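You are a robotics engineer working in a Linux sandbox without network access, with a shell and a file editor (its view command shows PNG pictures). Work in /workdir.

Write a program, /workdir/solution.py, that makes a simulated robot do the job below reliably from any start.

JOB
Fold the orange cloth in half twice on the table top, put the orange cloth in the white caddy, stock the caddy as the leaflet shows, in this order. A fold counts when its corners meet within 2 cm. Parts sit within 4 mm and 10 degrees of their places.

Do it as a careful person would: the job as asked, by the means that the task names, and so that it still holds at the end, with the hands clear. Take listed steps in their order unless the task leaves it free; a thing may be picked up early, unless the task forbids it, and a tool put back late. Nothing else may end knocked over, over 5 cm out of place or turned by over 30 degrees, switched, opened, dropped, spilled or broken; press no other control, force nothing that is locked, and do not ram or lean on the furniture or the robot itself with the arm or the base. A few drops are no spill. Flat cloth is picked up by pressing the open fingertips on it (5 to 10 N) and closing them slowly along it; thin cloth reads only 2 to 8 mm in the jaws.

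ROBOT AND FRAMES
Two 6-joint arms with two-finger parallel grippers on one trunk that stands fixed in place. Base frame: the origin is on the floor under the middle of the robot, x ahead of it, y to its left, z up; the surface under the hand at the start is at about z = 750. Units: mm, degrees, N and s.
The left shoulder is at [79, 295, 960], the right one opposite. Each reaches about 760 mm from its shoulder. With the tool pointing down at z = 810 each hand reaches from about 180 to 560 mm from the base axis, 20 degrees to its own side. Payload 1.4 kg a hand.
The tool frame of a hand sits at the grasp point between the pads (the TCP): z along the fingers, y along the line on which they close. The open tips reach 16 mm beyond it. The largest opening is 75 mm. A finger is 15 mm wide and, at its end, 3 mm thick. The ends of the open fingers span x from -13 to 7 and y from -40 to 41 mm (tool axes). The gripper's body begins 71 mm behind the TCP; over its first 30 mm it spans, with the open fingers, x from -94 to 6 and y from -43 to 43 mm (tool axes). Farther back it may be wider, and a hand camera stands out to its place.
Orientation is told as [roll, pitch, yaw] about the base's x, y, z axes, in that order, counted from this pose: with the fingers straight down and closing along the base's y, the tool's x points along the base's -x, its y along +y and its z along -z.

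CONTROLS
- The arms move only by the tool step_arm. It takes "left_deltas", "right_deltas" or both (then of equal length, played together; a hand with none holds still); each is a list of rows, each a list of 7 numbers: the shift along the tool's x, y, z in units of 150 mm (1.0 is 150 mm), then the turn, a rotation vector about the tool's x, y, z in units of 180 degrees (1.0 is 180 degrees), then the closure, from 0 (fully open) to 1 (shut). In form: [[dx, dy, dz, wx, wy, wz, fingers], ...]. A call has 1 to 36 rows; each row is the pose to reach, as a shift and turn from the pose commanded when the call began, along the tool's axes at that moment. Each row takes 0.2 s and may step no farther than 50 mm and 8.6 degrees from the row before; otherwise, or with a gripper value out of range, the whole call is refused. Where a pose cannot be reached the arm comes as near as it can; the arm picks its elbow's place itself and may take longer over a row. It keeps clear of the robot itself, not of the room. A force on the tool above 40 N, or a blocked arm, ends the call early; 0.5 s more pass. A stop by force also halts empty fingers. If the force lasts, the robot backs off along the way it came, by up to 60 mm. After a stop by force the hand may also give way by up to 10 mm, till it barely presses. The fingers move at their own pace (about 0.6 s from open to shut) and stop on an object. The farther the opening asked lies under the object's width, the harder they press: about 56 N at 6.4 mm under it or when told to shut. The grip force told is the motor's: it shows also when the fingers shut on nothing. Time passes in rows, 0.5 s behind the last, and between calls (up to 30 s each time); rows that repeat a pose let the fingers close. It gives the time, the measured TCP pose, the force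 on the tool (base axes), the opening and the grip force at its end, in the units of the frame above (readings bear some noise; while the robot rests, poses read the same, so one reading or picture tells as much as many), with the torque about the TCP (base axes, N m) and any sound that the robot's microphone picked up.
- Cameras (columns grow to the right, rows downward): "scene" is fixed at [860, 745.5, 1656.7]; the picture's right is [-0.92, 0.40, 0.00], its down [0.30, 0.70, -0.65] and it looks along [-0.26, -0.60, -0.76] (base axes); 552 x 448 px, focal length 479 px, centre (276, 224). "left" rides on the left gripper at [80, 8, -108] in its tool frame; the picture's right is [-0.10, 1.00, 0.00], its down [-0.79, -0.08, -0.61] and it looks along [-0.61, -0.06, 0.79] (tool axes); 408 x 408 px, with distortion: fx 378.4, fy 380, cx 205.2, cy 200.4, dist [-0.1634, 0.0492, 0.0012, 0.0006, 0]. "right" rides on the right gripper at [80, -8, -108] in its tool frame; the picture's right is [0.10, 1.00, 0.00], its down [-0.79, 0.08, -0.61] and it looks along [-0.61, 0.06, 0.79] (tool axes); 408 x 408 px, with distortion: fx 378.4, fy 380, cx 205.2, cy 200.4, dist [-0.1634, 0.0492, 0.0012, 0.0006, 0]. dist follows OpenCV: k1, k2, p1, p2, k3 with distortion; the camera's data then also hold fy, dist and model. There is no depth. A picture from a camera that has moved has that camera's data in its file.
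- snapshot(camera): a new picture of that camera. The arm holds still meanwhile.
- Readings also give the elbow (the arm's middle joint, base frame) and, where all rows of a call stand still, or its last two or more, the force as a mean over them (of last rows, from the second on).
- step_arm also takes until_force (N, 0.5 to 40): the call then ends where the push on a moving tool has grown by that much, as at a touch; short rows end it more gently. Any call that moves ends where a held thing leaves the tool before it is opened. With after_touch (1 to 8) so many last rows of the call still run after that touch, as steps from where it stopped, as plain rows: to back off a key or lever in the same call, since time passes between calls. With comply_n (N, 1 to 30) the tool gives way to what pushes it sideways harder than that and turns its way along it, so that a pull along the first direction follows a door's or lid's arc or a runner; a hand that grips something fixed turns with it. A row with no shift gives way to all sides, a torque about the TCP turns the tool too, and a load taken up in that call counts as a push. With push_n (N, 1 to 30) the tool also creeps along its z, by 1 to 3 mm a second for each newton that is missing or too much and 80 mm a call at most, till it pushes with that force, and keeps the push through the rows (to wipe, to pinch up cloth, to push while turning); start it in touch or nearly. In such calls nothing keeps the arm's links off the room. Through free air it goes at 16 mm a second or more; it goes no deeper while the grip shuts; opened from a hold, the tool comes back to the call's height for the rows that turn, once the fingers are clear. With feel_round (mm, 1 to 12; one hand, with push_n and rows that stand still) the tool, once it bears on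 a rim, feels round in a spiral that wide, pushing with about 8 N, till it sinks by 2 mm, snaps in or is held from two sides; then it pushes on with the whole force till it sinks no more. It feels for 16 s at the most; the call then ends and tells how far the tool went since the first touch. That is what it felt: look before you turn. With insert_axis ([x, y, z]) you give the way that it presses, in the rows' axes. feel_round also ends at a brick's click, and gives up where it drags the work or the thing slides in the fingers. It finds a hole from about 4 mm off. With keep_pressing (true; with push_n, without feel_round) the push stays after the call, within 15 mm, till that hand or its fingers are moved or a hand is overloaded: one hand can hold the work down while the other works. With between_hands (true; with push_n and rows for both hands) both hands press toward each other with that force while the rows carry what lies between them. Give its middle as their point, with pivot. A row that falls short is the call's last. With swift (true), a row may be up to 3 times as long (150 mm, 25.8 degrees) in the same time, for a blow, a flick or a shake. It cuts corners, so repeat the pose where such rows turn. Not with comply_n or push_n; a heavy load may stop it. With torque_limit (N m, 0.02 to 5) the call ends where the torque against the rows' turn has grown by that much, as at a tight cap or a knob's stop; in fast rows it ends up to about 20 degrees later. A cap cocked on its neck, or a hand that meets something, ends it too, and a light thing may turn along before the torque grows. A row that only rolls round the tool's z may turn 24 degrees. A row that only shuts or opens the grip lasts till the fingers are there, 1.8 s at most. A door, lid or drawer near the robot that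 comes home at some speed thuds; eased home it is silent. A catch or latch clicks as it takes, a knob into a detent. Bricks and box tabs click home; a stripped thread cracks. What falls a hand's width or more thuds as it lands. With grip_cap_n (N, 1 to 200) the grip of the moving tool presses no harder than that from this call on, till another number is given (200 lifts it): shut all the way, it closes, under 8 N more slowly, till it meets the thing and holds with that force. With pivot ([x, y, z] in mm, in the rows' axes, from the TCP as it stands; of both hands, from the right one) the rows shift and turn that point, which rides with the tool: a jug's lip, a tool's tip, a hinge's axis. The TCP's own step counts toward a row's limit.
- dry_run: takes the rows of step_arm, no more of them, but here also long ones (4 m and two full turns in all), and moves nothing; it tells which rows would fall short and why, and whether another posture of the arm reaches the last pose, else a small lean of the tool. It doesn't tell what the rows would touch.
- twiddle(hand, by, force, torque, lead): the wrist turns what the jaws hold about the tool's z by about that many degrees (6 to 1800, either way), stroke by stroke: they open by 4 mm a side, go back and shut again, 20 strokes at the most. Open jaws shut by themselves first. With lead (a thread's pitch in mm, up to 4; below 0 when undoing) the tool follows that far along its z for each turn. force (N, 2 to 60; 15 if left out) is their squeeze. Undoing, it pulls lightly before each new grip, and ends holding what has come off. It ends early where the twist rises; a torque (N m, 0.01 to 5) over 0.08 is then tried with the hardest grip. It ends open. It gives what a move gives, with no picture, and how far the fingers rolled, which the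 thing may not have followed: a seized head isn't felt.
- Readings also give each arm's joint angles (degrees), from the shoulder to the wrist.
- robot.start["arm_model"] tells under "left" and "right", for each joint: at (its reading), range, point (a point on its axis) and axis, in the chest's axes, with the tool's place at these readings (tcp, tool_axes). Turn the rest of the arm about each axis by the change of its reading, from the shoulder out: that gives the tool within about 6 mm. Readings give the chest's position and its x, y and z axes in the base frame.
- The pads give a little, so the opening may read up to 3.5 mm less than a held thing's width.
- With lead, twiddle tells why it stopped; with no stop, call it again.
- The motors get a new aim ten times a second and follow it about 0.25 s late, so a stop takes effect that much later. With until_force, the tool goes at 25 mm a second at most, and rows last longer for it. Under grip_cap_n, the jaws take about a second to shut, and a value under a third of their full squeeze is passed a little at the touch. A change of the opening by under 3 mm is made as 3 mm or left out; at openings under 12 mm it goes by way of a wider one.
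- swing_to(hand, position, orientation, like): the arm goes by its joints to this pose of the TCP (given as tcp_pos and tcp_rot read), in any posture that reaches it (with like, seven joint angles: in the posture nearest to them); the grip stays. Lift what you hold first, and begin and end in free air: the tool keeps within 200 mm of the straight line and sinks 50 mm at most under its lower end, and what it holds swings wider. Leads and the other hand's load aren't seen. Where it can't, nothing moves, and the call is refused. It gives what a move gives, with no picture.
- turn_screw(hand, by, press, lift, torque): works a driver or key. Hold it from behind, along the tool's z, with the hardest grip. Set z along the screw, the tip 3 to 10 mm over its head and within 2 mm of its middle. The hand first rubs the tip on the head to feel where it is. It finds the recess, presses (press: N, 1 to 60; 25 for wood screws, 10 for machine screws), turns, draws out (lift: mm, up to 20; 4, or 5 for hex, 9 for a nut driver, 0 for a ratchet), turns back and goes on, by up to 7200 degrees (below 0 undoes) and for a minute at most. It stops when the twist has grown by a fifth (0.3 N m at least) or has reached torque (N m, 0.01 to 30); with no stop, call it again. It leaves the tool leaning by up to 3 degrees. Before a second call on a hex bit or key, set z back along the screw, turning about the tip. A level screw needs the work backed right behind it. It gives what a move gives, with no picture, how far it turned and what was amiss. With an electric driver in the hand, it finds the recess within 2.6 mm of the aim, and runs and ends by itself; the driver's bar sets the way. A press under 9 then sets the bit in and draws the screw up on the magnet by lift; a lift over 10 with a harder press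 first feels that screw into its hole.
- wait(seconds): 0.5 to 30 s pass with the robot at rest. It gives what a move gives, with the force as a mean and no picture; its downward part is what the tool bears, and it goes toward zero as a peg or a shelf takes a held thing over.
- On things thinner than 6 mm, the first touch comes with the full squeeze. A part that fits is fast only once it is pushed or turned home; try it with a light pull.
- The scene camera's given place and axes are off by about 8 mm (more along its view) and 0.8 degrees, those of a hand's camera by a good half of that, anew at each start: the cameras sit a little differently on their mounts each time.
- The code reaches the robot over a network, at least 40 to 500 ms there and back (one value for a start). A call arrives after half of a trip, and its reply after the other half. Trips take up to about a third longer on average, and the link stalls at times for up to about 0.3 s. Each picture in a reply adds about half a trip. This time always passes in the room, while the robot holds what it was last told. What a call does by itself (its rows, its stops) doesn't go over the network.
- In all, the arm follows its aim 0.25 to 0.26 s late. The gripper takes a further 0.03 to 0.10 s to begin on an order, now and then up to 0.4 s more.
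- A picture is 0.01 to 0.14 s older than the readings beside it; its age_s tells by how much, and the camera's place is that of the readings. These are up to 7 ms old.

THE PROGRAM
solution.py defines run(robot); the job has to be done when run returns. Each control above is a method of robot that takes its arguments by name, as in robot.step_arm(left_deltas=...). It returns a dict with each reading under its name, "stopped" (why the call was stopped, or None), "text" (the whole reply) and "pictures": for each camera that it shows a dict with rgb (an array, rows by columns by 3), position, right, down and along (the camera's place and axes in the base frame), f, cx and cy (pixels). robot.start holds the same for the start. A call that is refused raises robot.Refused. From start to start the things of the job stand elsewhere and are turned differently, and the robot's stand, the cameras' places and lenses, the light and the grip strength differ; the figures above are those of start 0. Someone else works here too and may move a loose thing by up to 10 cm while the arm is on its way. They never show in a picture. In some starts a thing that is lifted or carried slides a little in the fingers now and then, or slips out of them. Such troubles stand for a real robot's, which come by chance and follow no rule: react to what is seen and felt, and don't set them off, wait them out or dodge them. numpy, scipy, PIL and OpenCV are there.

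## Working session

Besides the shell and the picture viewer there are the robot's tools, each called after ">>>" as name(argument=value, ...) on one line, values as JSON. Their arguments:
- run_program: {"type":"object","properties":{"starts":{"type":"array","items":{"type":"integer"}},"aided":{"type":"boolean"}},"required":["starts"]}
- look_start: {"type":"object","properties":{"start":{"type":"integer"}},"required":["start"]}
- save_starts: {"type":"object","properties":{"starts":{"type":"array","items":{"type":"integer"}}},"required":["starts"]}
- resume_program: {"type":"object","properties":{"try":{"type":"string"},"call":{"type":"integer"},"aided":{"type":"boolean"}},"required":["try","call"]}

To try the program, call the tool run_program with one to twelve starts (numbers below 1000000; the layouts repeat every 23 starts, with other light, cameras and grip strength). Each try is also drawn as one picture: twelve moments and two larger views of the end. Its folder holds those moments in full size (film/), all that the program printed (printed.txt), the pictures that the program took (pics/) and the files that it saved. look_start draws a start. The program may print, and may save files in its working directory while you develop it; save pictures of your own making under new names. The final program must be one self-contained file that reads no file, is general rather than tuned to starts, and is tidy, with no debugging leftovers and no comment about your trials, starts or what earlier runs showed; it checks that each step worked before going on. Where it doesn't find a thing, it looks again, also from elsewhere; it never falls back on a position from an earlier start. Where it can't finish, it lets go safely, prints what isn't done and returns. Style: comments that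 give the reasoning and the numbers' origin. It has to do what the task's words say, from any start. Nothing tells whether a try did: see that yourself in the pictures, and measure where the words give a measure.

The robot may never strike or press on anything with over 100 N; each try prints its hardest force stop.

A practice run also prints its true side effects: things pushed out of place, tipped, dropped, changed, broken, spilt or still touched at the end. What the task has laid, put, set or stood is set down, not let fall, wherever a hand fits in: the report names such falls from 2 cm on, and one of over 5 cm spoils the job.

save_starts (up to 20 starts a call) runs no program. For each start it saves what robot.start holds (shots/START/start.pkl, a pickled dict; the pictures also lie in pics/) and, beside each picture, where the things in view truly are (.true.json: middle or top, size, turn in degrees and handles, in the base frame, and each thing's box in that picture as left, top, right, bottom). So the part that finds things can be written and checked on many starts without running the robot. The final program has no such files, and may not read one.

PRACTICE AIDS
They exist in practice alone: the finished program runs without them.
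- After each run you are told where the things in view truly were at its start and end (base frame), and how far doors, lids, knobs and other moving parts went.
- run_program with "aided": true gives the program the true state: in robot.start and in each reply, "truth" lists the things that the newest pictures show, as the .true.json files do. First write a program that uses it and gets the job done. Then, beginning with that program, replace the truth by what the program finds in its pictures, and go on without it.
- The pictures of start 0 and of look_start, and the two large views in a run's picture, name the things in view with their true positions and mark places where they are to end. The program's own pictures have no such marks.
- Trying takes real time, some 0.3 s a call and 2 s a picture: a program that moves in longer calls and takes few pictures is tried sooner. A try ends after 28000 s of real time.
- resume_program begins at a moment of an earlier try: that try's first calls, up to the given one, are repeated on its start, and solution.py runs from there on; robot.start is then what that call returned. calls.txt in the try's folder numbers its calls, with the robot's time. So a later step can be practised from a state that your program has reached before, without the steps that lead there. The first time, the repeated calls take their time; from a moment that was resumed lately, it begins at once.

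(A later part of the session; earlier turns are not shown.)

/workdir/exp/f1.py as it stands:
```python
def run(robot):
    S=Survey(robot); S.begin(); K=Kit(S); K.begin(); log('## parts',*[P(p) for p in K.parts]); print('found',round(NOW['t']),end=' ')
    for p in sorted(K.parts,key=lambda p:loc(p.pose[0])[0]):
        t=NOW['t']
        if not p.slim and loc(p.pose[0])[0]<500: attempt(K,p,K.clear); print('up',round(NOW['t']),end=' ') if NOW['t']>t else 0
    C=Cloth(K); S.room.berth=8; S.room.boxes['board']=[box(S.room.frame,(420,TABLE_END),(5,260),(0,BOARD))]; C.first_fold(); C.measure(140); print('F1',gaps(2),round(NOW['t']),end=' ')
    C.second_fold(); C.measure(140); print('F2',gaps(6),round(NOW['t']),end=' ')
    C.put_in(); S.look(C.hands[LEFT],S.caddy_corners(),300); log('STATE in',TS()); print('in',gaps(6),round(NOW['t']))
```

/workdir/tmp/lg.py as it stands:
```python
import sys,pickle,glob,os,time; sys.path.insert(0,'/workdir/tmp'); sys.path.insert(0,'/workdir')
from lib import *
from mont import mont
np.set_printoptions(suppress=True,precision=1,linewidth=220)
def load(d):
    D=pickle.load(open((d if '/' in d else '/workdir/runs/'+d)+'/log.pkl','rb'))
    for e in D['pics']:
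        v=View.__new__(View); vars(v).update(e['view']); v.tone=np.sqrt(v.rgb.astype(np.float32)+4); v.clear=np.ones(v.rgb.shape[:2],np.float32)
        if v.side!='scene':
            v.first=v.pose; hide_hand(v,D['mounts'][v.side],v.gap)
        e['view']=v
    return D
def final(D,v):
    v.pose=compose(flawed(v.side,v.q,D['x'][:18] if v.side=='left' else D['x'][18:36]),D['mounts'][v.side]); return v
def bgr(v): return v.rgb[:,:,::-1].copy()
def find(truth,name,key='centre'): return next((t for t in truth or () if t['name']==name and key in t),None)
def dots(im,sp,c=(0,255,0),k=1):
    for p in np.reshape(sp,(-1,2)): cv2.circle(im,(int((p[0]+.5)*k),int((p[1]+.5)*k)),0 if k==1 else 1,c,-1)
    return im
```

```bash
cd /workdir; sed -n 255,340p src/70_cloth.py; cat src/90_run.py
```

```text
        only then to the table's edge. The upper one stays off the cloth to the last, or it would rake more in."""
        rise = np.sin(np.radians(slant))[..., None]
        low = -np.minimum(22, FULL_GAP * rise - self.headroom + 2)
        ys = np.r_[[-self.overhang - 15] * 3, -11, -9, -8, -2]
        zs = np.where(np.isin(np.arange(7), (2, 3)), low, vec(60, 15, 0, 0, -8, 3, 5))
        gaps = np.clip((self.headroom - np.where(np.arange(7) < 2, low, zs)) / rise, 12, FULL_GAP)
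        return np.stack(np.broadcast_arrays(self.grip_spot(side)[0], ys, zs, gaps), -1)

    def scooping(self, side, cameras=(LEFT, RIGHT)):
        """All jaws worth trying for a scoop at this side, how ill they suit it, and its stages for `choose`."""
        jaws = grid(range(25, 56, 5), range(-50, 51, 10), cameras)
        jaws = jaws[FULL_GAP * np.sin(np.radians(jaws[:, 0])) > self.headroom + 10]
        way = self.scoop_way(side, jaws[:, 0])[:, [0, 2, 3, 6], :3]
        costs = ((jaws[:, 0] - 38 - self.top / 2) / 15) ** 2 + (jaws[:, 1] / 40) ** 4
        return jaws, costs, [(self.jaw_pose(way[:, :3], 70, jaws[:, None]), 70, 1),
                             (self.jaw_pose(way[:, 3:], 30, jaws[:, None]), 30, 1),
                             (self.jaw_pose(way[:, 3:], 4, jaws[:, None]), 4, 1)]

    def carrying(self, points, slants, jaws):
        """The stage for `choose` in which shut jaws are at these points and slants. It weighs less, for
        `carry` can lean them."""
        jaws = np.stack(np.broadcast_arrays(slants, jaws[:, 1:2], jaws[:, 2:]), -1)
        return self.jaw_pose(points, 0, jaws), 8, 0.7

    def trace(self, ways, jaws, speed, free=True):
        """Takes each lower fingertip through its rows (x, y, z, gap), the fingers in step with the arm. Its
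        jaws are the same throughout, or given for each row."""
        ways = {arm: np.c_[way, np.broadcast_to(jaws[arm], (len(way), 3))] for arm, way in ways.items()}
        steps = abs(np.diff([*ways.values()], axis=1))
        spans = np.max([norm(steps[..., :3]), steps[..., 3] / 3, norm(steps[..., 4:6])], (0, 1))
        marks = np.r_[0, np.cumsum(np.ceil(spans / (0.2 * speed)))]
        where = np.r_[1:marks[-1] + 1, marks[-1]]
        paths, openings = {}, {}
        for arm, way in ways.items():
            rows = np.stack([np.interp(where, marks, column) for column in way.T], 1)
            paths[arm] = list(zip(*self.jaw_pose(rows[:, :3], rows[:, 3], rows[:, 4:])))
            openings[arm] = np.interp(where - 1, marks, way[:, 3])    # the arm follows a row later than they do
        return drive(paths, free, openings=openings)

    def scoop(self, takes):
        """Takes the near edge by its faces; `takes` gives (side, jaws) by arm. Returns whether all are held."""
        jaws = {arm: one for arm, (_, one) in takes.items()}

        def ways():
            return {arm: self.scoop_way(side, one[0]) for arm, (side, one) in takes.items()}

        self.approach({arm: self.jaw_pose(way[0, :3], way[0, 3], jaws[arm]) for arm, way in ways().items()},
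                      {arm: way[0, 3] for arm, way in ways().items()})
        for arm, (side, _) in takes.items():
            view, before = self.survey.picture(arm), self.grip_spot(side)
            self.survey.see_edge(view, 8, 1)
            seen = self.near_corners(self.rim(view))
            if side not in seen and self.has_moved(arm):
                return False
            for one in seen if self.layers == 4 else {side} & set(seen):
                self.corner(one)[:] = seen[one]
            if (abs(self.grip_spot(side) - (before[0], -self.overhang)) > (25, 8)).any():
                return False
        stopped = (self.trace({arm: way[:3] for arm, way in ways().items()}, jaws, 80)
                   or self.trace({arm: way[2:] for arm, way in ways().items()}, jaws, 35))
        if not stopped:
            # The lower finger lifts a stack against the upper one, which would rake its top layer outward.
            lift = (0, 0, 2, 0) + (self.top - LAYER) * vec(0, 0.25, 1, 0)
            self.trace({arm: np.vstack([way[-1], way[-1] * (1, 1, 1, 0) + lift]) for arm, way in ways().items()},
                       jaws, 30, free=False)
            grip({arm: [0, 0] for arm in takes}, grip_cap_n=200)
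        gaps = vec(*[arm.gap for arm in takes])
        thin = not stopped and gaps.min() < LEAST_GAP[self.layers] - 0.25 * self.thin_grips
        self.thin_grips += thin
        # More than half its thickness is a turned corner or the table.
        if not stopped and not thin and gaps.max() < self.top / 2 + 2:
            for arm, (side, _) in takes.items():
                self.hooks[arm] = vec(self.corner(side)[0], self.grip_spot(side)[1]) - self.tip(arm)[:2]
                arm.load = vec((*FINGERTIPS, 3))
            return True
        self.trace({arm: np.vstack([np.r_[self.tip(arm), arm.gap], way[-1:0:-1]]) for arm, way in ways().items()}, jaws, 50)
        return False

    def lead(self, wishes, speed):
        """Takes the holding hands' fingertips through (point, axes) by arm, leaning them where they must."""
        like, ways = {arm: arm.pose for arm in self.hooks}, {arm: [] for arm in self.hooks}
        last = {arm: (fingertips(arm), arm.pose[1]) for arm in self.hooks}
        for wish in wishes:
            wish = {arm: (self.room.at(*point), axes) for arm, (point, axes) in wish.items()}
            steps = int(max(apart(last[arm], wish[arm])[0] for arm in wish) / 45) + 1
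            for step in range(1, steps + 1):


# ------------------------------------------------------------------ the job

class Job:
    """The steps in their order, each checked, and tried again where it has gone wrong."""

    def __init__(self, robot):
        self.survey = Survey(robot)
        self.room, self.kit = self.survey.room, Kit(self.survey)
        self.cloth, self.stocking = Cloth(self.kit), Stocking(self.kit)
        # A picture that shows too little can also upset a fit.
        self.mishaps = Trouble, robot.Refused, ValueError, cv2.error
        self.undone = ["first fold", "second fold", "cloth in the caddy",
                       *[f"{part.name} in its hole" for part in self.kit.parts]]

    def attempt(self, step, part=None, tries=5):
        """Runs a step, which may concern a part, until it succeeds or has had its tries."""
        trouble = None
        for _ in range(tries):
            try:
                if trouble is not None:
                    self.recover(trouble, part)
                return step() if part is None else step(part)
            except self.mishaps as new:
                print(f"Trouble: {new}")
                trouble = new
        raise trouble

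    def recover(self, trouble, part):
        kit = self.kit
        self.cloth.after_trouble()
        kit.after_trouble()
        if kit.part not in (None, part):
            kit.set_down(kit.free_spots(kit.part))
        if isinstance(trouble, Cramped):
            kit.make_room(part)

    def clear_cloth(self):
        """Takes the bottles off the cloth and out of the hands' way."""
        kit = self.kit
        for part in sorted(kit.parts, key=lambda part: self.room.local(part.pose[0])[0]):
            if not part.slim and self.room.local(part.balls()[:, :3])[:, 0].min() < CLOTH_WORK[0]:
                try:
                    self.attempt(kit.clear, part)
                except self.mishaps:
                    if part.pose is None or not part.upright:    # one that stands can be worked round
                        raise

    def fold_and_put_in(self):
        cloth, room = self.cloth, self.room
        # The parts topple at a touch, and so they do when their board is pushed.
        room.berth, room.boxes["board"] = 8, [box(room.frame, (420, TABLE_END), (5, 260), (0, BOARD))]
        self.attempt(cloth.first_fold, tries=3)
        self.undone.remove("first fold")
        self.attempt(cloth.second_fold, tries=2)
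        if self.attempt(cloth.corners_meet):
            self.undone.remove("second fold")
        self.attempt(lambda: self.stocking.locate(cloth.hands[LEFT]))
        self.attempt(cloth.put_in, tries=2)
        if not self.attempt(cloth.is_in):
            raise Trouble("the cloth does not lie in the tray")
        self.undone.remove("cloth in the caddy")
        room.berth = 0
        del room.boxes["board"]

    def stock(self):
        self.undone.append("caddy back in its place")
        self.attempt(self.stocking.bring)
        for part in self.kit.parts:
            try:
                self.attempt(self.stocking.stock, part, 7)
                self.undone.remove(f"{part.name} in its hole")
            except self.mishaps:
                self.let_go()    # the other parts can still be stocked
        self.attempt(self.stocking.put_back)
        self.undone.remove("caddy back in its place")

    def work(self):
        self.attempt(self.survey.begin, tries=2)
        self.attempt(self.kit.begin, tries=2)
        self.clear_cloth()
        self.fold_and_put_in()
        self.stock()

    def let_go(self):
        """Sets down whatever a hand still holds."""
        self.attempt(lambda: self.recover(None, None), tries=3)

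    def withdraw(self):
        self.let_go()
        for arm in self.kit.arms:
            self.attempt(lambda: self.room.park(arm), tries=2)


def run(robot):
    job = Job(robot)
    for stage in (job.work, job.withdraw):
        try:
            stage()
        except job.mishaps as trouble:
            print(f"Given up: {trouble}")
    print("Not done: " + ", ".join(job.undone) if job.undone else "The job is done.")
```

View /workdir/tmp/a.png

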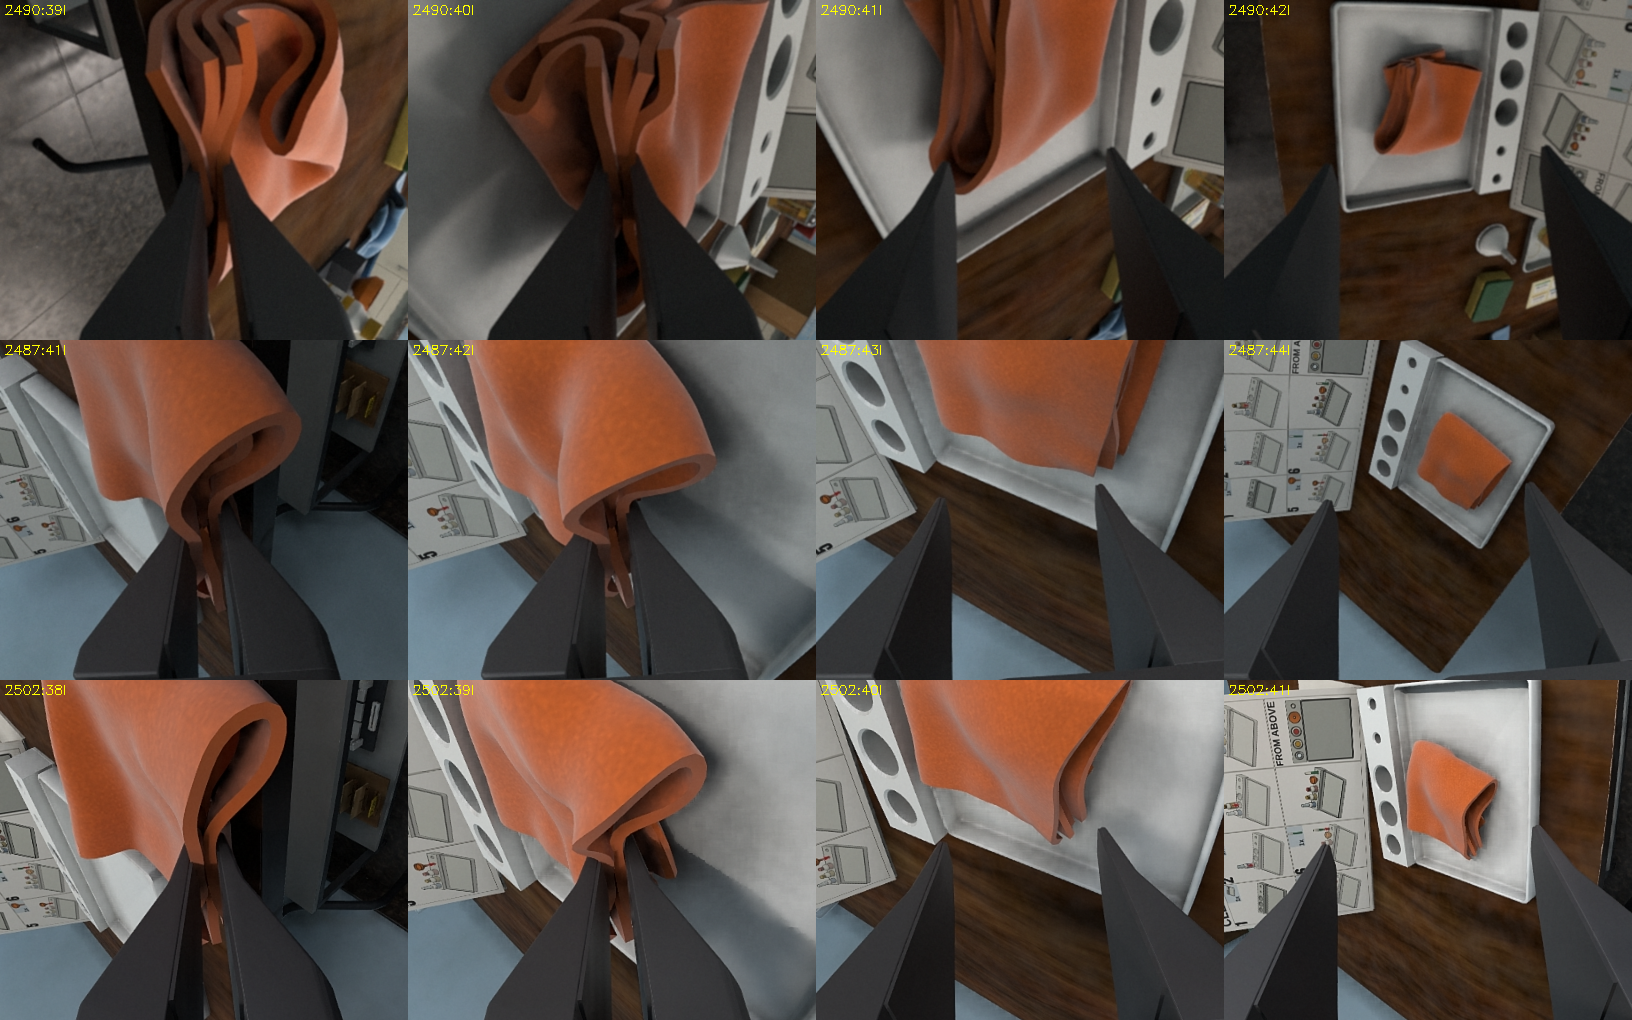

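```bash
cd /workdir; cat exp/j1.py; grep -n "" runs/042_start2490/log.txt | tail -60 | cut -c1-260
```

```text
_print=print
def print(*a,**k):
    if a and str(a[0]).startswith(('Trouble','Given')):
        log('TROUBLE',traceback.format_exc()); _print('['+str(a[0])[:70]+']',end=' ')
    else: _print(*a,**k)
def after(cls,name,f):
    g=getattr(cls,name)
    def h(s,*a,**k):
        r=g(s,*a,**k); f(s,r,*a); return r
    setattr(cls,name,h)
def say(*a): _print(*a,round(NOW['t']),end='| '); log('@@',*a)
def GG(n): return gaps(n) if NOW['robot'].start.get('truth') else ''
after(Kit,'begin',lambda s,r:(log('## parts',*[P(p) for p in s.parts]),say('found')))
after(Job,'clear_cloth',lambda s,r:say('clear'))
after(Cloth,'corners_meet',lambda s,r:say(f'F{s.layers//2}',int(r),GG(2 if s.layers==2 else 6)))
after(Cloth,'is_in',lambda s,r:(log('STATE in',TS()),say('in',int(r),GG(6))))
after(Stocking,'bring',lambda s,r:say('drawn'))
after(Stocking,'stock',lambda s,r,p:say(p.name[:3]))
after(Stocking,'put_back',lambda s,r:say('back',(s.spot()-s.home).round(),GG(6)))
280: 228.9 c105   go r 13 [164.2 -25.2  78.2] e [-4.7 -0.1 -7.2] [-0.3  1.2 -0.2] F [-0.2  0.3 -1.7] gap 51.5  
281: 228.9 c106 PIC 33 right let_go
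282: 228.9 c106 STATE free 33 T 140,-15,10 144,-12,17 139,1,21 138,-19,0
283: 228.9 c106 ## lay {-1: array([137.2,  -1.9])} 0.1s
284: 228.9 c106 route (23, np.float64(0.0)) 0.01s
285: 233.7 c107   go r 18 [ 676.8 -107.6  234.6] e [3.4 0.8 0.3] [-0.1 -0.8  0.6] F [ 0.9 -1.8  1.3] gap 51.5  
286: 233.7 c107 vantage True 0.06s
287: 233.7 c107 route (18, np.float64(0.0)) 0.01s
288: 237.4 c108   go l 14 [200.9 -17.7 202. ] e [-2.  -1.  -1.3] [ 0.3  0.3 -0.4] F [-2.2  2.2 -1.4] gap 74.9  
289: 237.4 c109 PIC 34 left measure
290: 237.4 c109 see_edge True 0.02s
291: 237.4 c109 corner (-1,) [143.2 -18.1]
292: 237.4 c109 ## measure [143.2 -18.1 266.2 -18.4] T 140,-15,10 144,-12,17 139,1,21 138,-19,0 0.1s
293: 237.4 c109 @@ F2 1 [4, 14, 5, 20, 16, 9]
294: 237.4 c109 vantage True 0.05s
295: 237.4 c109 route (24, np.float64(0.0)) 0.01s
296: 241.8 c110   go l 16 [-79.1  47.2 324.3] e [-1.  -0.4  3.7] [-0.6 -0.8  0.6] F [ 1.7 -0.9  2.8] gap 74.9  
297: 241.8 c111 PIC 35 left locate
298: 241.8 c111 see_caddy True 0.07s
299: 241.8 c111 ## locate [  0.9 201.7  -0.1] 0.2s
300: 241.8 c111 vantage True 0.05s
301: 241.8 c111 route (21, np.float64(0.0)) 0.01s
302: 245.6 c112   go l 12 [196.1 -42.9  87.3] e [-0.2  0.  -1.1] [ 0.3  0.3 -1.1] F [-0.2 -0.1  0.7] gap 74.9  
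303: 245.6 c113 PIC 36 left measure
304: 245.6 c113 see_edge True 0.01s
305: 245.6 c113 corner (-1,) [141.8 -19.3]
306: 245.6 c113 ## measure [141.8 -19.3 264.8 -19.4] T 140,-15,10 144,-12,17 139,1,21 138,-19,0 0.1s
307: 245.6 c113 ## choose 0.2 0.2s
308: 245.6 c113 ## choose 0.8 0.2s
309: 245.6 c113 route (16, np.float64(0.0)) 0.00s
310: 250.2 c114   go l 14 [186.8  -4.8  87.2] e [-0.2  0.1  0.8] [-0.5  0.3  0.2] F [ 0.1 -1.2 -0.6] gap 74.9  
311: 250.2 c115 PIC 37 left scoop
312: 250.2 c115 see_edge True 0.01s
313: 250.2 c115 corner (-1,) None
314: 250.2 c116 PIC 38 left g
315: 250.2 c116 ## has_moved False 0.0s
316: 253.2 c117   go l 7 [184.6  -5.9   6. ] e [-1.4  2.2 -2.5] [0.2 0.2 0.2] F [-0.3 -0.5  1.1] gap 74.9  
317: 256.3 c118   go l 9 [185.5  13.6  18.1] e [-0.3  1.3 -2.8] [ 0.2  0.2 -0.2] F [-1.7  0.4  0. ] gap 48.2  
318: 258.1 c119   go l 5 [186.3   1.7  23.4] e [-0.8  0.4 -1.6] [ 0.4  0.1 -0.3] F [ 1.3 -0.3 -2.1] gap 10.4  
319: 259.7 c120   grip [('l', 0, 7.6)] {'grip_cap_n': 200} 
320: 259.7 c120 ## scoop True [('l', -1, array([45., 10., -1.]), 7.6, array([185.2,   1. ,  23.7]), array([-43.4, -20.3]))]
321: 259.7 c121 PIC 39 left scoop
322: 259.7 c121 STATE scooped 39 T 139,-6,38 141,-2,42 134,7,38 139,-18,28
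323: 262.9 c122   go l 10 [185.4   6.4 131.7] e [-3.5  0.7 -3.2] [ 0.7  0.5 -0.4] F [-0.4  0.7 -2.2] gap 7.6  
324: 266.7 c123   go l 15 [-19.7 194.8 133.3] e [-3.2  4.3 -4.5] [0.7 0.9 0.3] F [-2.4  0.4 -1.5] gap 7.6  
325: 270.3 c124   go l 14 [-15.6 163.2  27.3] e [ 9.5  0.2 10.7] [ 0.6 -2.8 -0. ] F [0.5 0.3 4. ] gap 7.6  
326: 270.3 c125 PIC 40 left let_go
327: 270.3 c125 STATE laid [(([-15.6, 163.2,  27.3]), ([-43.4, -20.3]), ([47.7,  9.6, -1. ]))] 40 T -61,155,40 -58,156,46 -63,162,48 -61,147,36
328: 274.4 c126   go l 13 [-12.5 133.3  97.2] e [-0.1 -1.8  3.1] [-0.7 -0.4  0.2] F [ 0.2  0.2 -1.5] gap 56.2  
329: 274.4 c127 PIC 41 left let_go
330: 274.4 c127 STATE free 41 T -62,140,48 -60,144,53 -70,155,49 -63,138,43
331: 274.4 c127 vantage True 0.07s
332: 274.4 c127 route (15, np.float64(0.0)) 0.01s
333: 277.2 c128   go l 8 [-77.3  51.6 323.8] e [ 2.8 -2.1  3.2] [-1.1 -1.4  0.6] F [ 0.2 -0.1 -0.9] gap 74.9  
334: 277.2 c129 PIC 42 left is_in
335: 277.2 c129 see_caddy True 0.08s
336: 277.2 c129 STATE in T -62,140,48 -60,144,53 -70,155,49 -63,138,43
337: 277.2 c129 @@ in 1 [2, 15, 4, 18, 17, 7]
338: 277.2 c129 route (13, np.float64(0.0)) 0.00s
339: 281.9 c130   go l 17 [-264.9 -116.6  237.1] e [-0.8 -0.4  2.8] [ 0.5 -0.4  0.3] F [2.2 1.2 0.8] gap 74.9  
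```

```bash
cd /workdir; python tmp/f3.py 042; python tmp/f1.py 042; python tmp/f4.py 042
```

```text
2485 1 pre [ 1. 11.] [ 0. 14.] laid [-1. 10.  2. 11. -5.  9.] free [-1. 11. -5. 16. -9. 18.] brought [ 0. 11. -4. 16. -8. 17.] in [-2. 13. -7. 18. -4. 10.] 69.5,17.5,1. 48.,-20.,1.
2487 1 pre [-1.  3.] [-3. -4.] laid [-1.  3.  4. -6. -8.  8.] free [ -2.   5.  -5.  -4. -14.  12.] brought [ -2.   5.  -5.  -4. -14.  12.] in [-2. 11. -3.  2. -9. 11.] 69.4,17.9,1. 47.5,-19.7,1.
2489 1 pre [6. 3.] [ 5. 12.] laid [ 4.  4.  6. 11.  2.  8.] free [ 5.  4.  4. 10.  1. 13.] brought [ 5.  4.  4. 10.  1. 13.] in [-4. 13. -6. 22. -3. 18.] 69.2,17.7,1. 48.2,-30.6,1.
2490 1 pre [3. 4.] [4. 8.] laid [ 2.  3.  9. 17.  8. 19.] free [ 2.  4.  6.  7.  1. 20.] brought [ 2.  4.  6.  7.  1. 20.] in [ 1.  2.  3.  6. -7. 17.] 41.2,17.4,1. 47.7,9.6,-1.
2500 1 pre [2. 9.] [ 3. 16.] laid [ 0. 10.  0. 24. -3. 22.] free [ 1. 10. -1. 17. -2. 20.] brought [ 1. 10. -1. 17. -2. 20.] in [ 0.  8. -7. 19. -3. 15.] 49.6,18.3,1. 46.7,-9.6,1.
2502 1 pre [-2. 13.] [-4. 11.] laid [ -4.  12.   0.  15. -12.  22.] free [ -3.  13.  -7.  14. -15.  24.] brought [ -3.  13.  -7.  14. -15.  24.] in [ -6.   7. -11.   5. -18.  14.] 59.6,19.8,1. 47.3,-10.6,1.
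2505 1 pre [ 9. -6.] [4. 7.] laid [ 6. -4.  2. 16. -1. 19.] free [ 6. -4. -1.  7. -3. 16.] brought [ 6. -4. -1.  7. -3. 16.] in [ 2. -6. -2.  6.  5.  9.] 47.9,41.2,1.1 46.2,0.2,1.
mean pre [3. 5.] [1. 9.] laid [ 1.  5.  3. 13. -3. 15.] free [ 1.  6. -1. 10. -6. 18.] brought [ 1.  6. -1. 10. -6. 17.] in [-2.  7. -5. 11. -6. 13.]
std pre [4. 6.] [3. 6.] laid [3. 5. 3. 9. 6. 6.] free [3. 5. 4. 7. 6. 4.] brought [3. 5. 4. 7. 6. 4.] in [3. 6. 4. 8. 6. 3.]
put-in: brought, scooped, laid, free; y offsets then x offsets
2485 y [11. 16. 17.] [10. 15. 16.] [11. 15. 14.] [13. 18. 10.] x [ 0. -4. -8.] [ -3.  -7. -11.] [-3. -7. -9.] [-2. -7. -4.] bottom corner [145. -20.  21.] laid-tip [-61. -19.  -1.] free-tip [-63. -22. -17.]
2487 y [ 5. -4. 12.] [ 5. -5.  9.] [ 4. -5.  7.] [11.  2. 11.] x [ -2.  -5. -14.] [ -3. -10. -17.] [ -2.  -8. -16.] [-2. -3. -9.] bottom corner [144. -15.  23.] laid-tip [-37. -13.  -1.] free-tip [-41. -44. -21.]
2489 y [ 4. 10. 13.] [ 6. 11. 14.] [ 8. 14. 17.] [13. 22. 18.] x [5. 4. 1.] [ 1.  0. -2.] [ 1.  1. -1.] [-4. -6. -3.] bottom corner [139. -18.  20.] laid-tip [-55. -16.   2.] free-tip [-56. -30. -22.]
2490 y [ 4.  7. 20.] [12. 16. 25.] [ 8.  9. 15.] [ 2.  6. 17.] x [2. 6. 1.] [ 0.  2. -5.] [ 0.  3. -2.] [ 1.  3. -7.] bottom corner [139. -18.  28.] laid-tip [-45. -16.   9.] free-tip [-47. -25.  16.]
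2500 y [10. 17. 20.] [11. 17. 18.] [ 7. 13. 16.] [ 8. 19. 15.] x [ 1. -1. -2.] [ 0. -4. -4.] [ 1. -5. -5.] [ 0. -7. -3.] bottom corner [141. -15.  23.] laid-tip [-48. -16.  -4.] free-tip [-55. -19. -15.]
2502 y [13. 14. 24.] [11. 10. 17.] [13.  8. 18.] [ 7.  5. 14.] x [ -3.  -7. -15.] [ -3.  -9. -15.] [ -5. -10. -14.] [ -6. -11. -18.] bottom corner [153. -12.  26.] laid-tip [-38. -15.  -1.] free-tip [-43. -18. -12.]
2505 y [-4.  7. 16.] [ 0.  6. 11.] [-1.  5. 11.] [-6.  6.  9.] x [ 6. -1. -3.] [ 5. -4. -4.] [ 4. -5. -4.] [ 2. -2.  5.] bottom corner [135. -13.  34.] laid-tip [-40. -12.   4.] free-tip [-52. -13. -17.]
042_start2485 looks 1 lying [10.  5.] tip-lying [81. 77.] z [75. 74.] lay tip-lying [26. 19.] bottom moved [-6. -8.] free dy [11. 14.] dx [0. 0.] ['40,-10,1/2.4', '40,-40,1/2.5']
042_start2487 looks 2 lying [ 5. 19.] tip-lying [68. 48.] z [69. 68.] lay tip-lying [36. 17.] bottom moved [-1.  0.] free dy [ 4. -5.] dx [-2. -1.] ['40,-10,1/2.4', '35,-40,1/2.8']
042_start2489 looks 1 lying [17.  8.] tip-lying [72. 80.] z [73. 71.] lay tip-lying [21. 27.] bottom moved [2. 1.] free dy [ 3. 16.] dx [6. 5.] ['40,-30,1/2.5', '50,-40,1/2.5']
042_start2490 looks 1 lying [6. 9.] tip-lying [82. 78.] z [74. 72.] lay tip-lying [21. 24.] bottom moved [1. 1.] free dy [5. 8.] dx [2. 4.] ['40,20,-1/2.5', '40,-10,1/2.5']
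042_start2500 looks 1 lying [35.  7.] tip-lying [57. 81.] z [72. 72.] lay tip-lying [28. 28.] bottom moved [ 3. -5.] free dy [10. 16.] dx [4. 3.] ['35,0,1/2.9', '25,-20,1/3.5']
042_start2502 looks 1 lying [34.  0.] tip-lying [62. 88.] z [76. 72.] lay tip-lying [29. 27.] bottom moved [-2. -5.] free dy [13. 11.] dx [-1. -5.] ['45,10,1/2.6', '25,-10,1/3.1']
042_start2504 looks 2 lying [ 4. 26.] tip-lying [54. 35.] z [69. 70.] lay tip-lying [28. 27.] bottom moved [-2. -9.] free dy [-4. 10.] dx [13.  9.] ['35,0,1/2.5', '25,-40,1/3.1']
042_start2505 looks 1 lying [12. 29.] tip-lying [78. 64.] z [75. 76.] lay tip-lying [38. 22.] bottom moved [-7. -1.] free dy [-4.  6.] dx [11.  5.] ['35,0,1/2.3', '25,-40,1/3.1']
[-0.16  0.29  0.03 -4.88] 3.8301970481265757 6.036348233824818
[  0.09   0.17   1.32 -39.97] 3.661918534103562 6.442049363362563
fold 1
2485 -1 seen-true [-1. -0.] lying moved [0. 1.] held-tip [-22.  -8.  12.] hook [-21. -17.] fell [ -4. -15.] off [ 0. 11.] lying [144.  10.] jaws [ 26. -10.   1.]
2485 1 seen-true [ 0. -3.] lying moved [1. 0.] held-tip [20. -2.  9.] hook [24. -9.] fell [  2. -11.] off [ 0. 14.] lying [384.   5.] jaws [ 26. -40.   1.]
2487 -1 seen-true [-5. -1.] lying moved [ 5. -2.] held-tip [-19.  -6.  12.] hook [-21. -17.] fell [ -1. -25.] off [-2.  4.] lying [168.   5.] jaws [38. -7.  1.]
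2487 1 seen-true [ -3. -18.] lying moved [-7.  0.] held-tip [ 8. -1. 23.] hook [ 23. -19.] fell [ 13. -21.] off [-1. -5.] lying [407.  19.] jaws [  1. -27.   1.]
2489 -1 seen-true [ 1. -1.] lying moved [-3.  5.] held-tip [-24.  -8.  14.] hook [-23. -15.] fell [  0. -13.] off [6. 3.] lying [136.  17.] jaws [ 33. -30.   1.]
2489 1 seen-true [ 4. -0.] lying moved [0. 1.] held-tip [16.  7. 14.] hook [ 22. -14.] fell [  5. -18.] off [ 5. 16.] lying [375.   8.] jaws [ -3. -37.   1.]
2490 -1 seen-true [2. 2.] lying moved [2. 4.] held-tip [-22.  -5.  10.] hook [-21. -13.] fell [ -1. -14.] off [2. 5.] lying [150.   6.] jaws [28. 21. -1.]
2490 1 seen-true [2. 3.] lying moved [-1.  2.] held-tip [18. -7. 10.] hook [ 23. -11.] fell [  1. -10.] off [4. 8.] lying [392.   9.] jaws [ 23. -11.   1.]
2500 -1 seen-true [-0.  2.] lying moved [-2.  3.] held-tip [-21.  -7.  16.] hook [-21. -18.] fell [ -3. -11.] off [ 4. 10.] lying [129.  35.] jaws [17.  1.  1.]
2500 1 seen-true [-2. -2.] lying moved [0. 0.] held-tip [21. -7. 13.] hook [ 22. -15.] fell [  1. -10.] off [ 3. 16.] lying [369.   7.] jaws [ 33. -21.   1.]
2502 -1 seen-true [-5. -2.] lying moved [ 1. -1.] held-tip [-15.  -4.  21.] hook [-25. -19.] fell [-13. -13.] off [-1. 13.] lying [136.  34.] jaws [20. 12.  1.]
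2502 1 seen-true [-5. -2.] lying moved [0. 0.] held-tip [26. -7.  9.] hook [ 26. -14.] fell [  1. -14.] off [-5. 11.] lying [375.   0.] jaws [ 33. -11.   1.]
2504 -1 seen-true [-2. -0.] lying moved [-8. -1.] held-tip [-16.  -6.  14.] hook [-22. -14.] fell [ -5. -27.] off [13. -4.] lying [171.   4.] jaws [27.  0.  1.]
2504 1 seen-true [-1. -3.] lying moved [-4. -1.] held-tip [22. -7. 18.] hook [ 25. -14.] fell [  4. -18.] off [ 9. 10.] lying [410.  26.] jaws [ 27. -40.   1.]
2505 -1 seen-true [ 1. -1.] lying moved [-1. -7.] held-tip [-20.  -3.  19.] hook [-24. -15.] fell [  1. -39.] off [11. -4.] lying [155.  12.] jaws [11. -1.  1.]
2505 1 seen-true [  3. -15.] lying moved [ 0. -2.] held-tip [20.  4. 16.] hook [ 24. -18.] fell [  5. -19.] off [5. 6.] lying [394.  29.] jaws [ -9. -39.   1.]
[[ -1.  -0.  -1.   0. -20.  -6.  15. -22. -16.  -3. -20.   4.   5.]
 [ -0.  -5.  -1.   0.  19.  -2.  14.  24. -14.   4. -15.   2.  10.]]
[[3. 1. 4. 4. 3. 2. 4. 2. 2. 4. 9. 5. 6.]
 [3. 7. 3. 1. 5. 5. 5. 1. 3. 4. 4. 4. 6.]]
fold 2
2485 1 seen-true [ 2. -0.] lying moved [  2. -10.] outer-tip [-32. -15.] inner-tip [-26. -13.] hook [ 23. -17.] fell [-2.  5.] off [-9. 18.] pre [ 0. 14.] jaws [70. 18.  1.]
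2487 1 seen-true [-4.  0.] lying moved [ 2. -5.] outer-tip [-26. -16.] inner-tip [-14. -30.] hook [ 22. -22.] fell [-2.  0.] off [-14.  12.] pre [-3. -4.] jaws [69. 18.  1.]
2489 1 seen-true [ 8. -3.] lying moved [ 0. -5.] outer-tip [-50.  -8.] inner-tip [-46.  -5.] hook [ 41. -17.] fell [3. 2.] off [ 1. 13.] pre [ 5. 12.] jaws [69. 18.  1.]
2490 1 seen-true [2. 0.] lying moved [  2. -15.] outer-tip [-21.  -8.] inner-tip [-20. -10.] hook [ 22. -14.] fell [-6. -1.] off [ 1. 20.] pre [4. 8.] jaws [41. 17.  1.]
2500 1 seen-true [2. 1.] lying moved [ 3. -7.] outer-tip [-33.  -7.] inner-tip [-30.  -5.] hook [ 30. -22.] fell [0. 0.] off [-2. 20.] pre [ 3. 16.] jaws [50. 18.  1.]
2502 1 seen-true [-10.   1.] lying moved [ 4. -9.] outer-tip [-32.  -7.] inner-tip [-20. -14.] hook [ 30. -22.] fell [-3.  0.] off [-15.  24.] pre [-4. 11.] jaws [60. 20.  1.]
2505 1 seen-true [ 2. -3.] lying moved [  2. -15.] outer-tip [-32.   1.] inner-tip [-29.  -2.] hook [ 26. -10.] fell [-3. -2.] off [-3. 16.] pre [4. 7.] jaws [48. 41.  1.]
[  0.  -1.   2.  -9. -32.  -9. -26. -11.  28. -18.  -2.   1.  -6.  18.   1.   9.]
[ 5.  2.  1.  4.  8.  5. 10.  9.  6.  5.  3.  2.  6.  4.  3.  6.]
```

```bash
cd /workdir; ls runs/042_start2490/ runs/042_start2490/film | head -40; cat show.py; grep -n "TRAY_\|BLOCK_" src/40_caddy.py | head
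```

```text
runs/042_start2490/:
calls.txt
film
film.png
log.pkl
log.txt
pics
printed.txt
solution.py

runs/042_start2490/film:
00_0s.png
01_16s.png
02_35s.png
03_63s.png
04_82s.png
05_103s.png
06_118s.png
07_143s.png
08_168s.png
09_199s.png
10_242s.png
11_282s.png
import sys; sys.path.insert(0,'/workdir/tmp')
from lg import *
# show.py cols scale run i,j,k [run i,j,k ...]
cols,scale=int(sys.argv[1]),float(sys.argv[2]); ims=[];lb=[]
for run,idx in zip(sys.argv[3::2],sys.argv[4::2]):
    L=pickle.load(open(f'runs/{run}/log.pkl','rb'))['pics']
    for i in map(int,idx.split(',')):
        im=L[i]['view']['rgb'][:,:,::-1]; s=L[i]['view']['side']
        ims.append(im[:340] if s!='scene' else im[60:400,100:508]); lb.append(f'{run[9:]}:{i}{s[0]}')
mont(ims,'tmp/a.png',cols,scale,lb)
5:CADDY_HALF, TRAY_BACK, BLOCK_FRONT, BLOCK_BACK = 125.0, -97.0, 98.0, 154.0
6:TRAY_FLOOR, TRAY_RIM, BLOCK_TOP, WALL = 4.0, 22.0, 36.0, 4.5
18:    across, along = (-CADDY_HALF, CADDY_HALF), (TRAY_BACK, BLOCK_FRONT)
19:    return [box(pose, across, (BLOCK_FRONT - WALL, BLOCK_BACK), (0, BLOCK_TOP)),
20:            box(pose, across, (TRAY_BACK, TRAY_BACK + WALL), (0, TRAY_RIM)),
21:            *[box(pose, (x, x + WALL), along, (0, TRAY_RIM)) for x in (-CADDY_HALF, CADDY_HALF - WALL)]]
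37:    for z_tray, z_block, face, rounding in ((0, 0, -Z, 3.5), (TRAY_RIM, BLOCK_TOP, Z, 1.8)):
40:            ridge((x, TRAY_BACK + 14, z_tray), (x, BLOCK_FRONT - 30, z_tray), s * X, face, rounding, 14)
41:            ridge((x, BLOCK_FRONT + 6, z_block), (x, BLOCK_BACK - 4, z_block), s * X, face, 0, 5)
42:        ridge((14 - CADDY_HALF, TRAY_BACK, z_tray), (CADDY_HALF - 14, TRAY_BACK, z_tray), -Y, face, rounding, 20)
```

```bash
cd /workdir; python show.py 2 2 042_start2490 39,40,41,42
```

```text
(no output)
```

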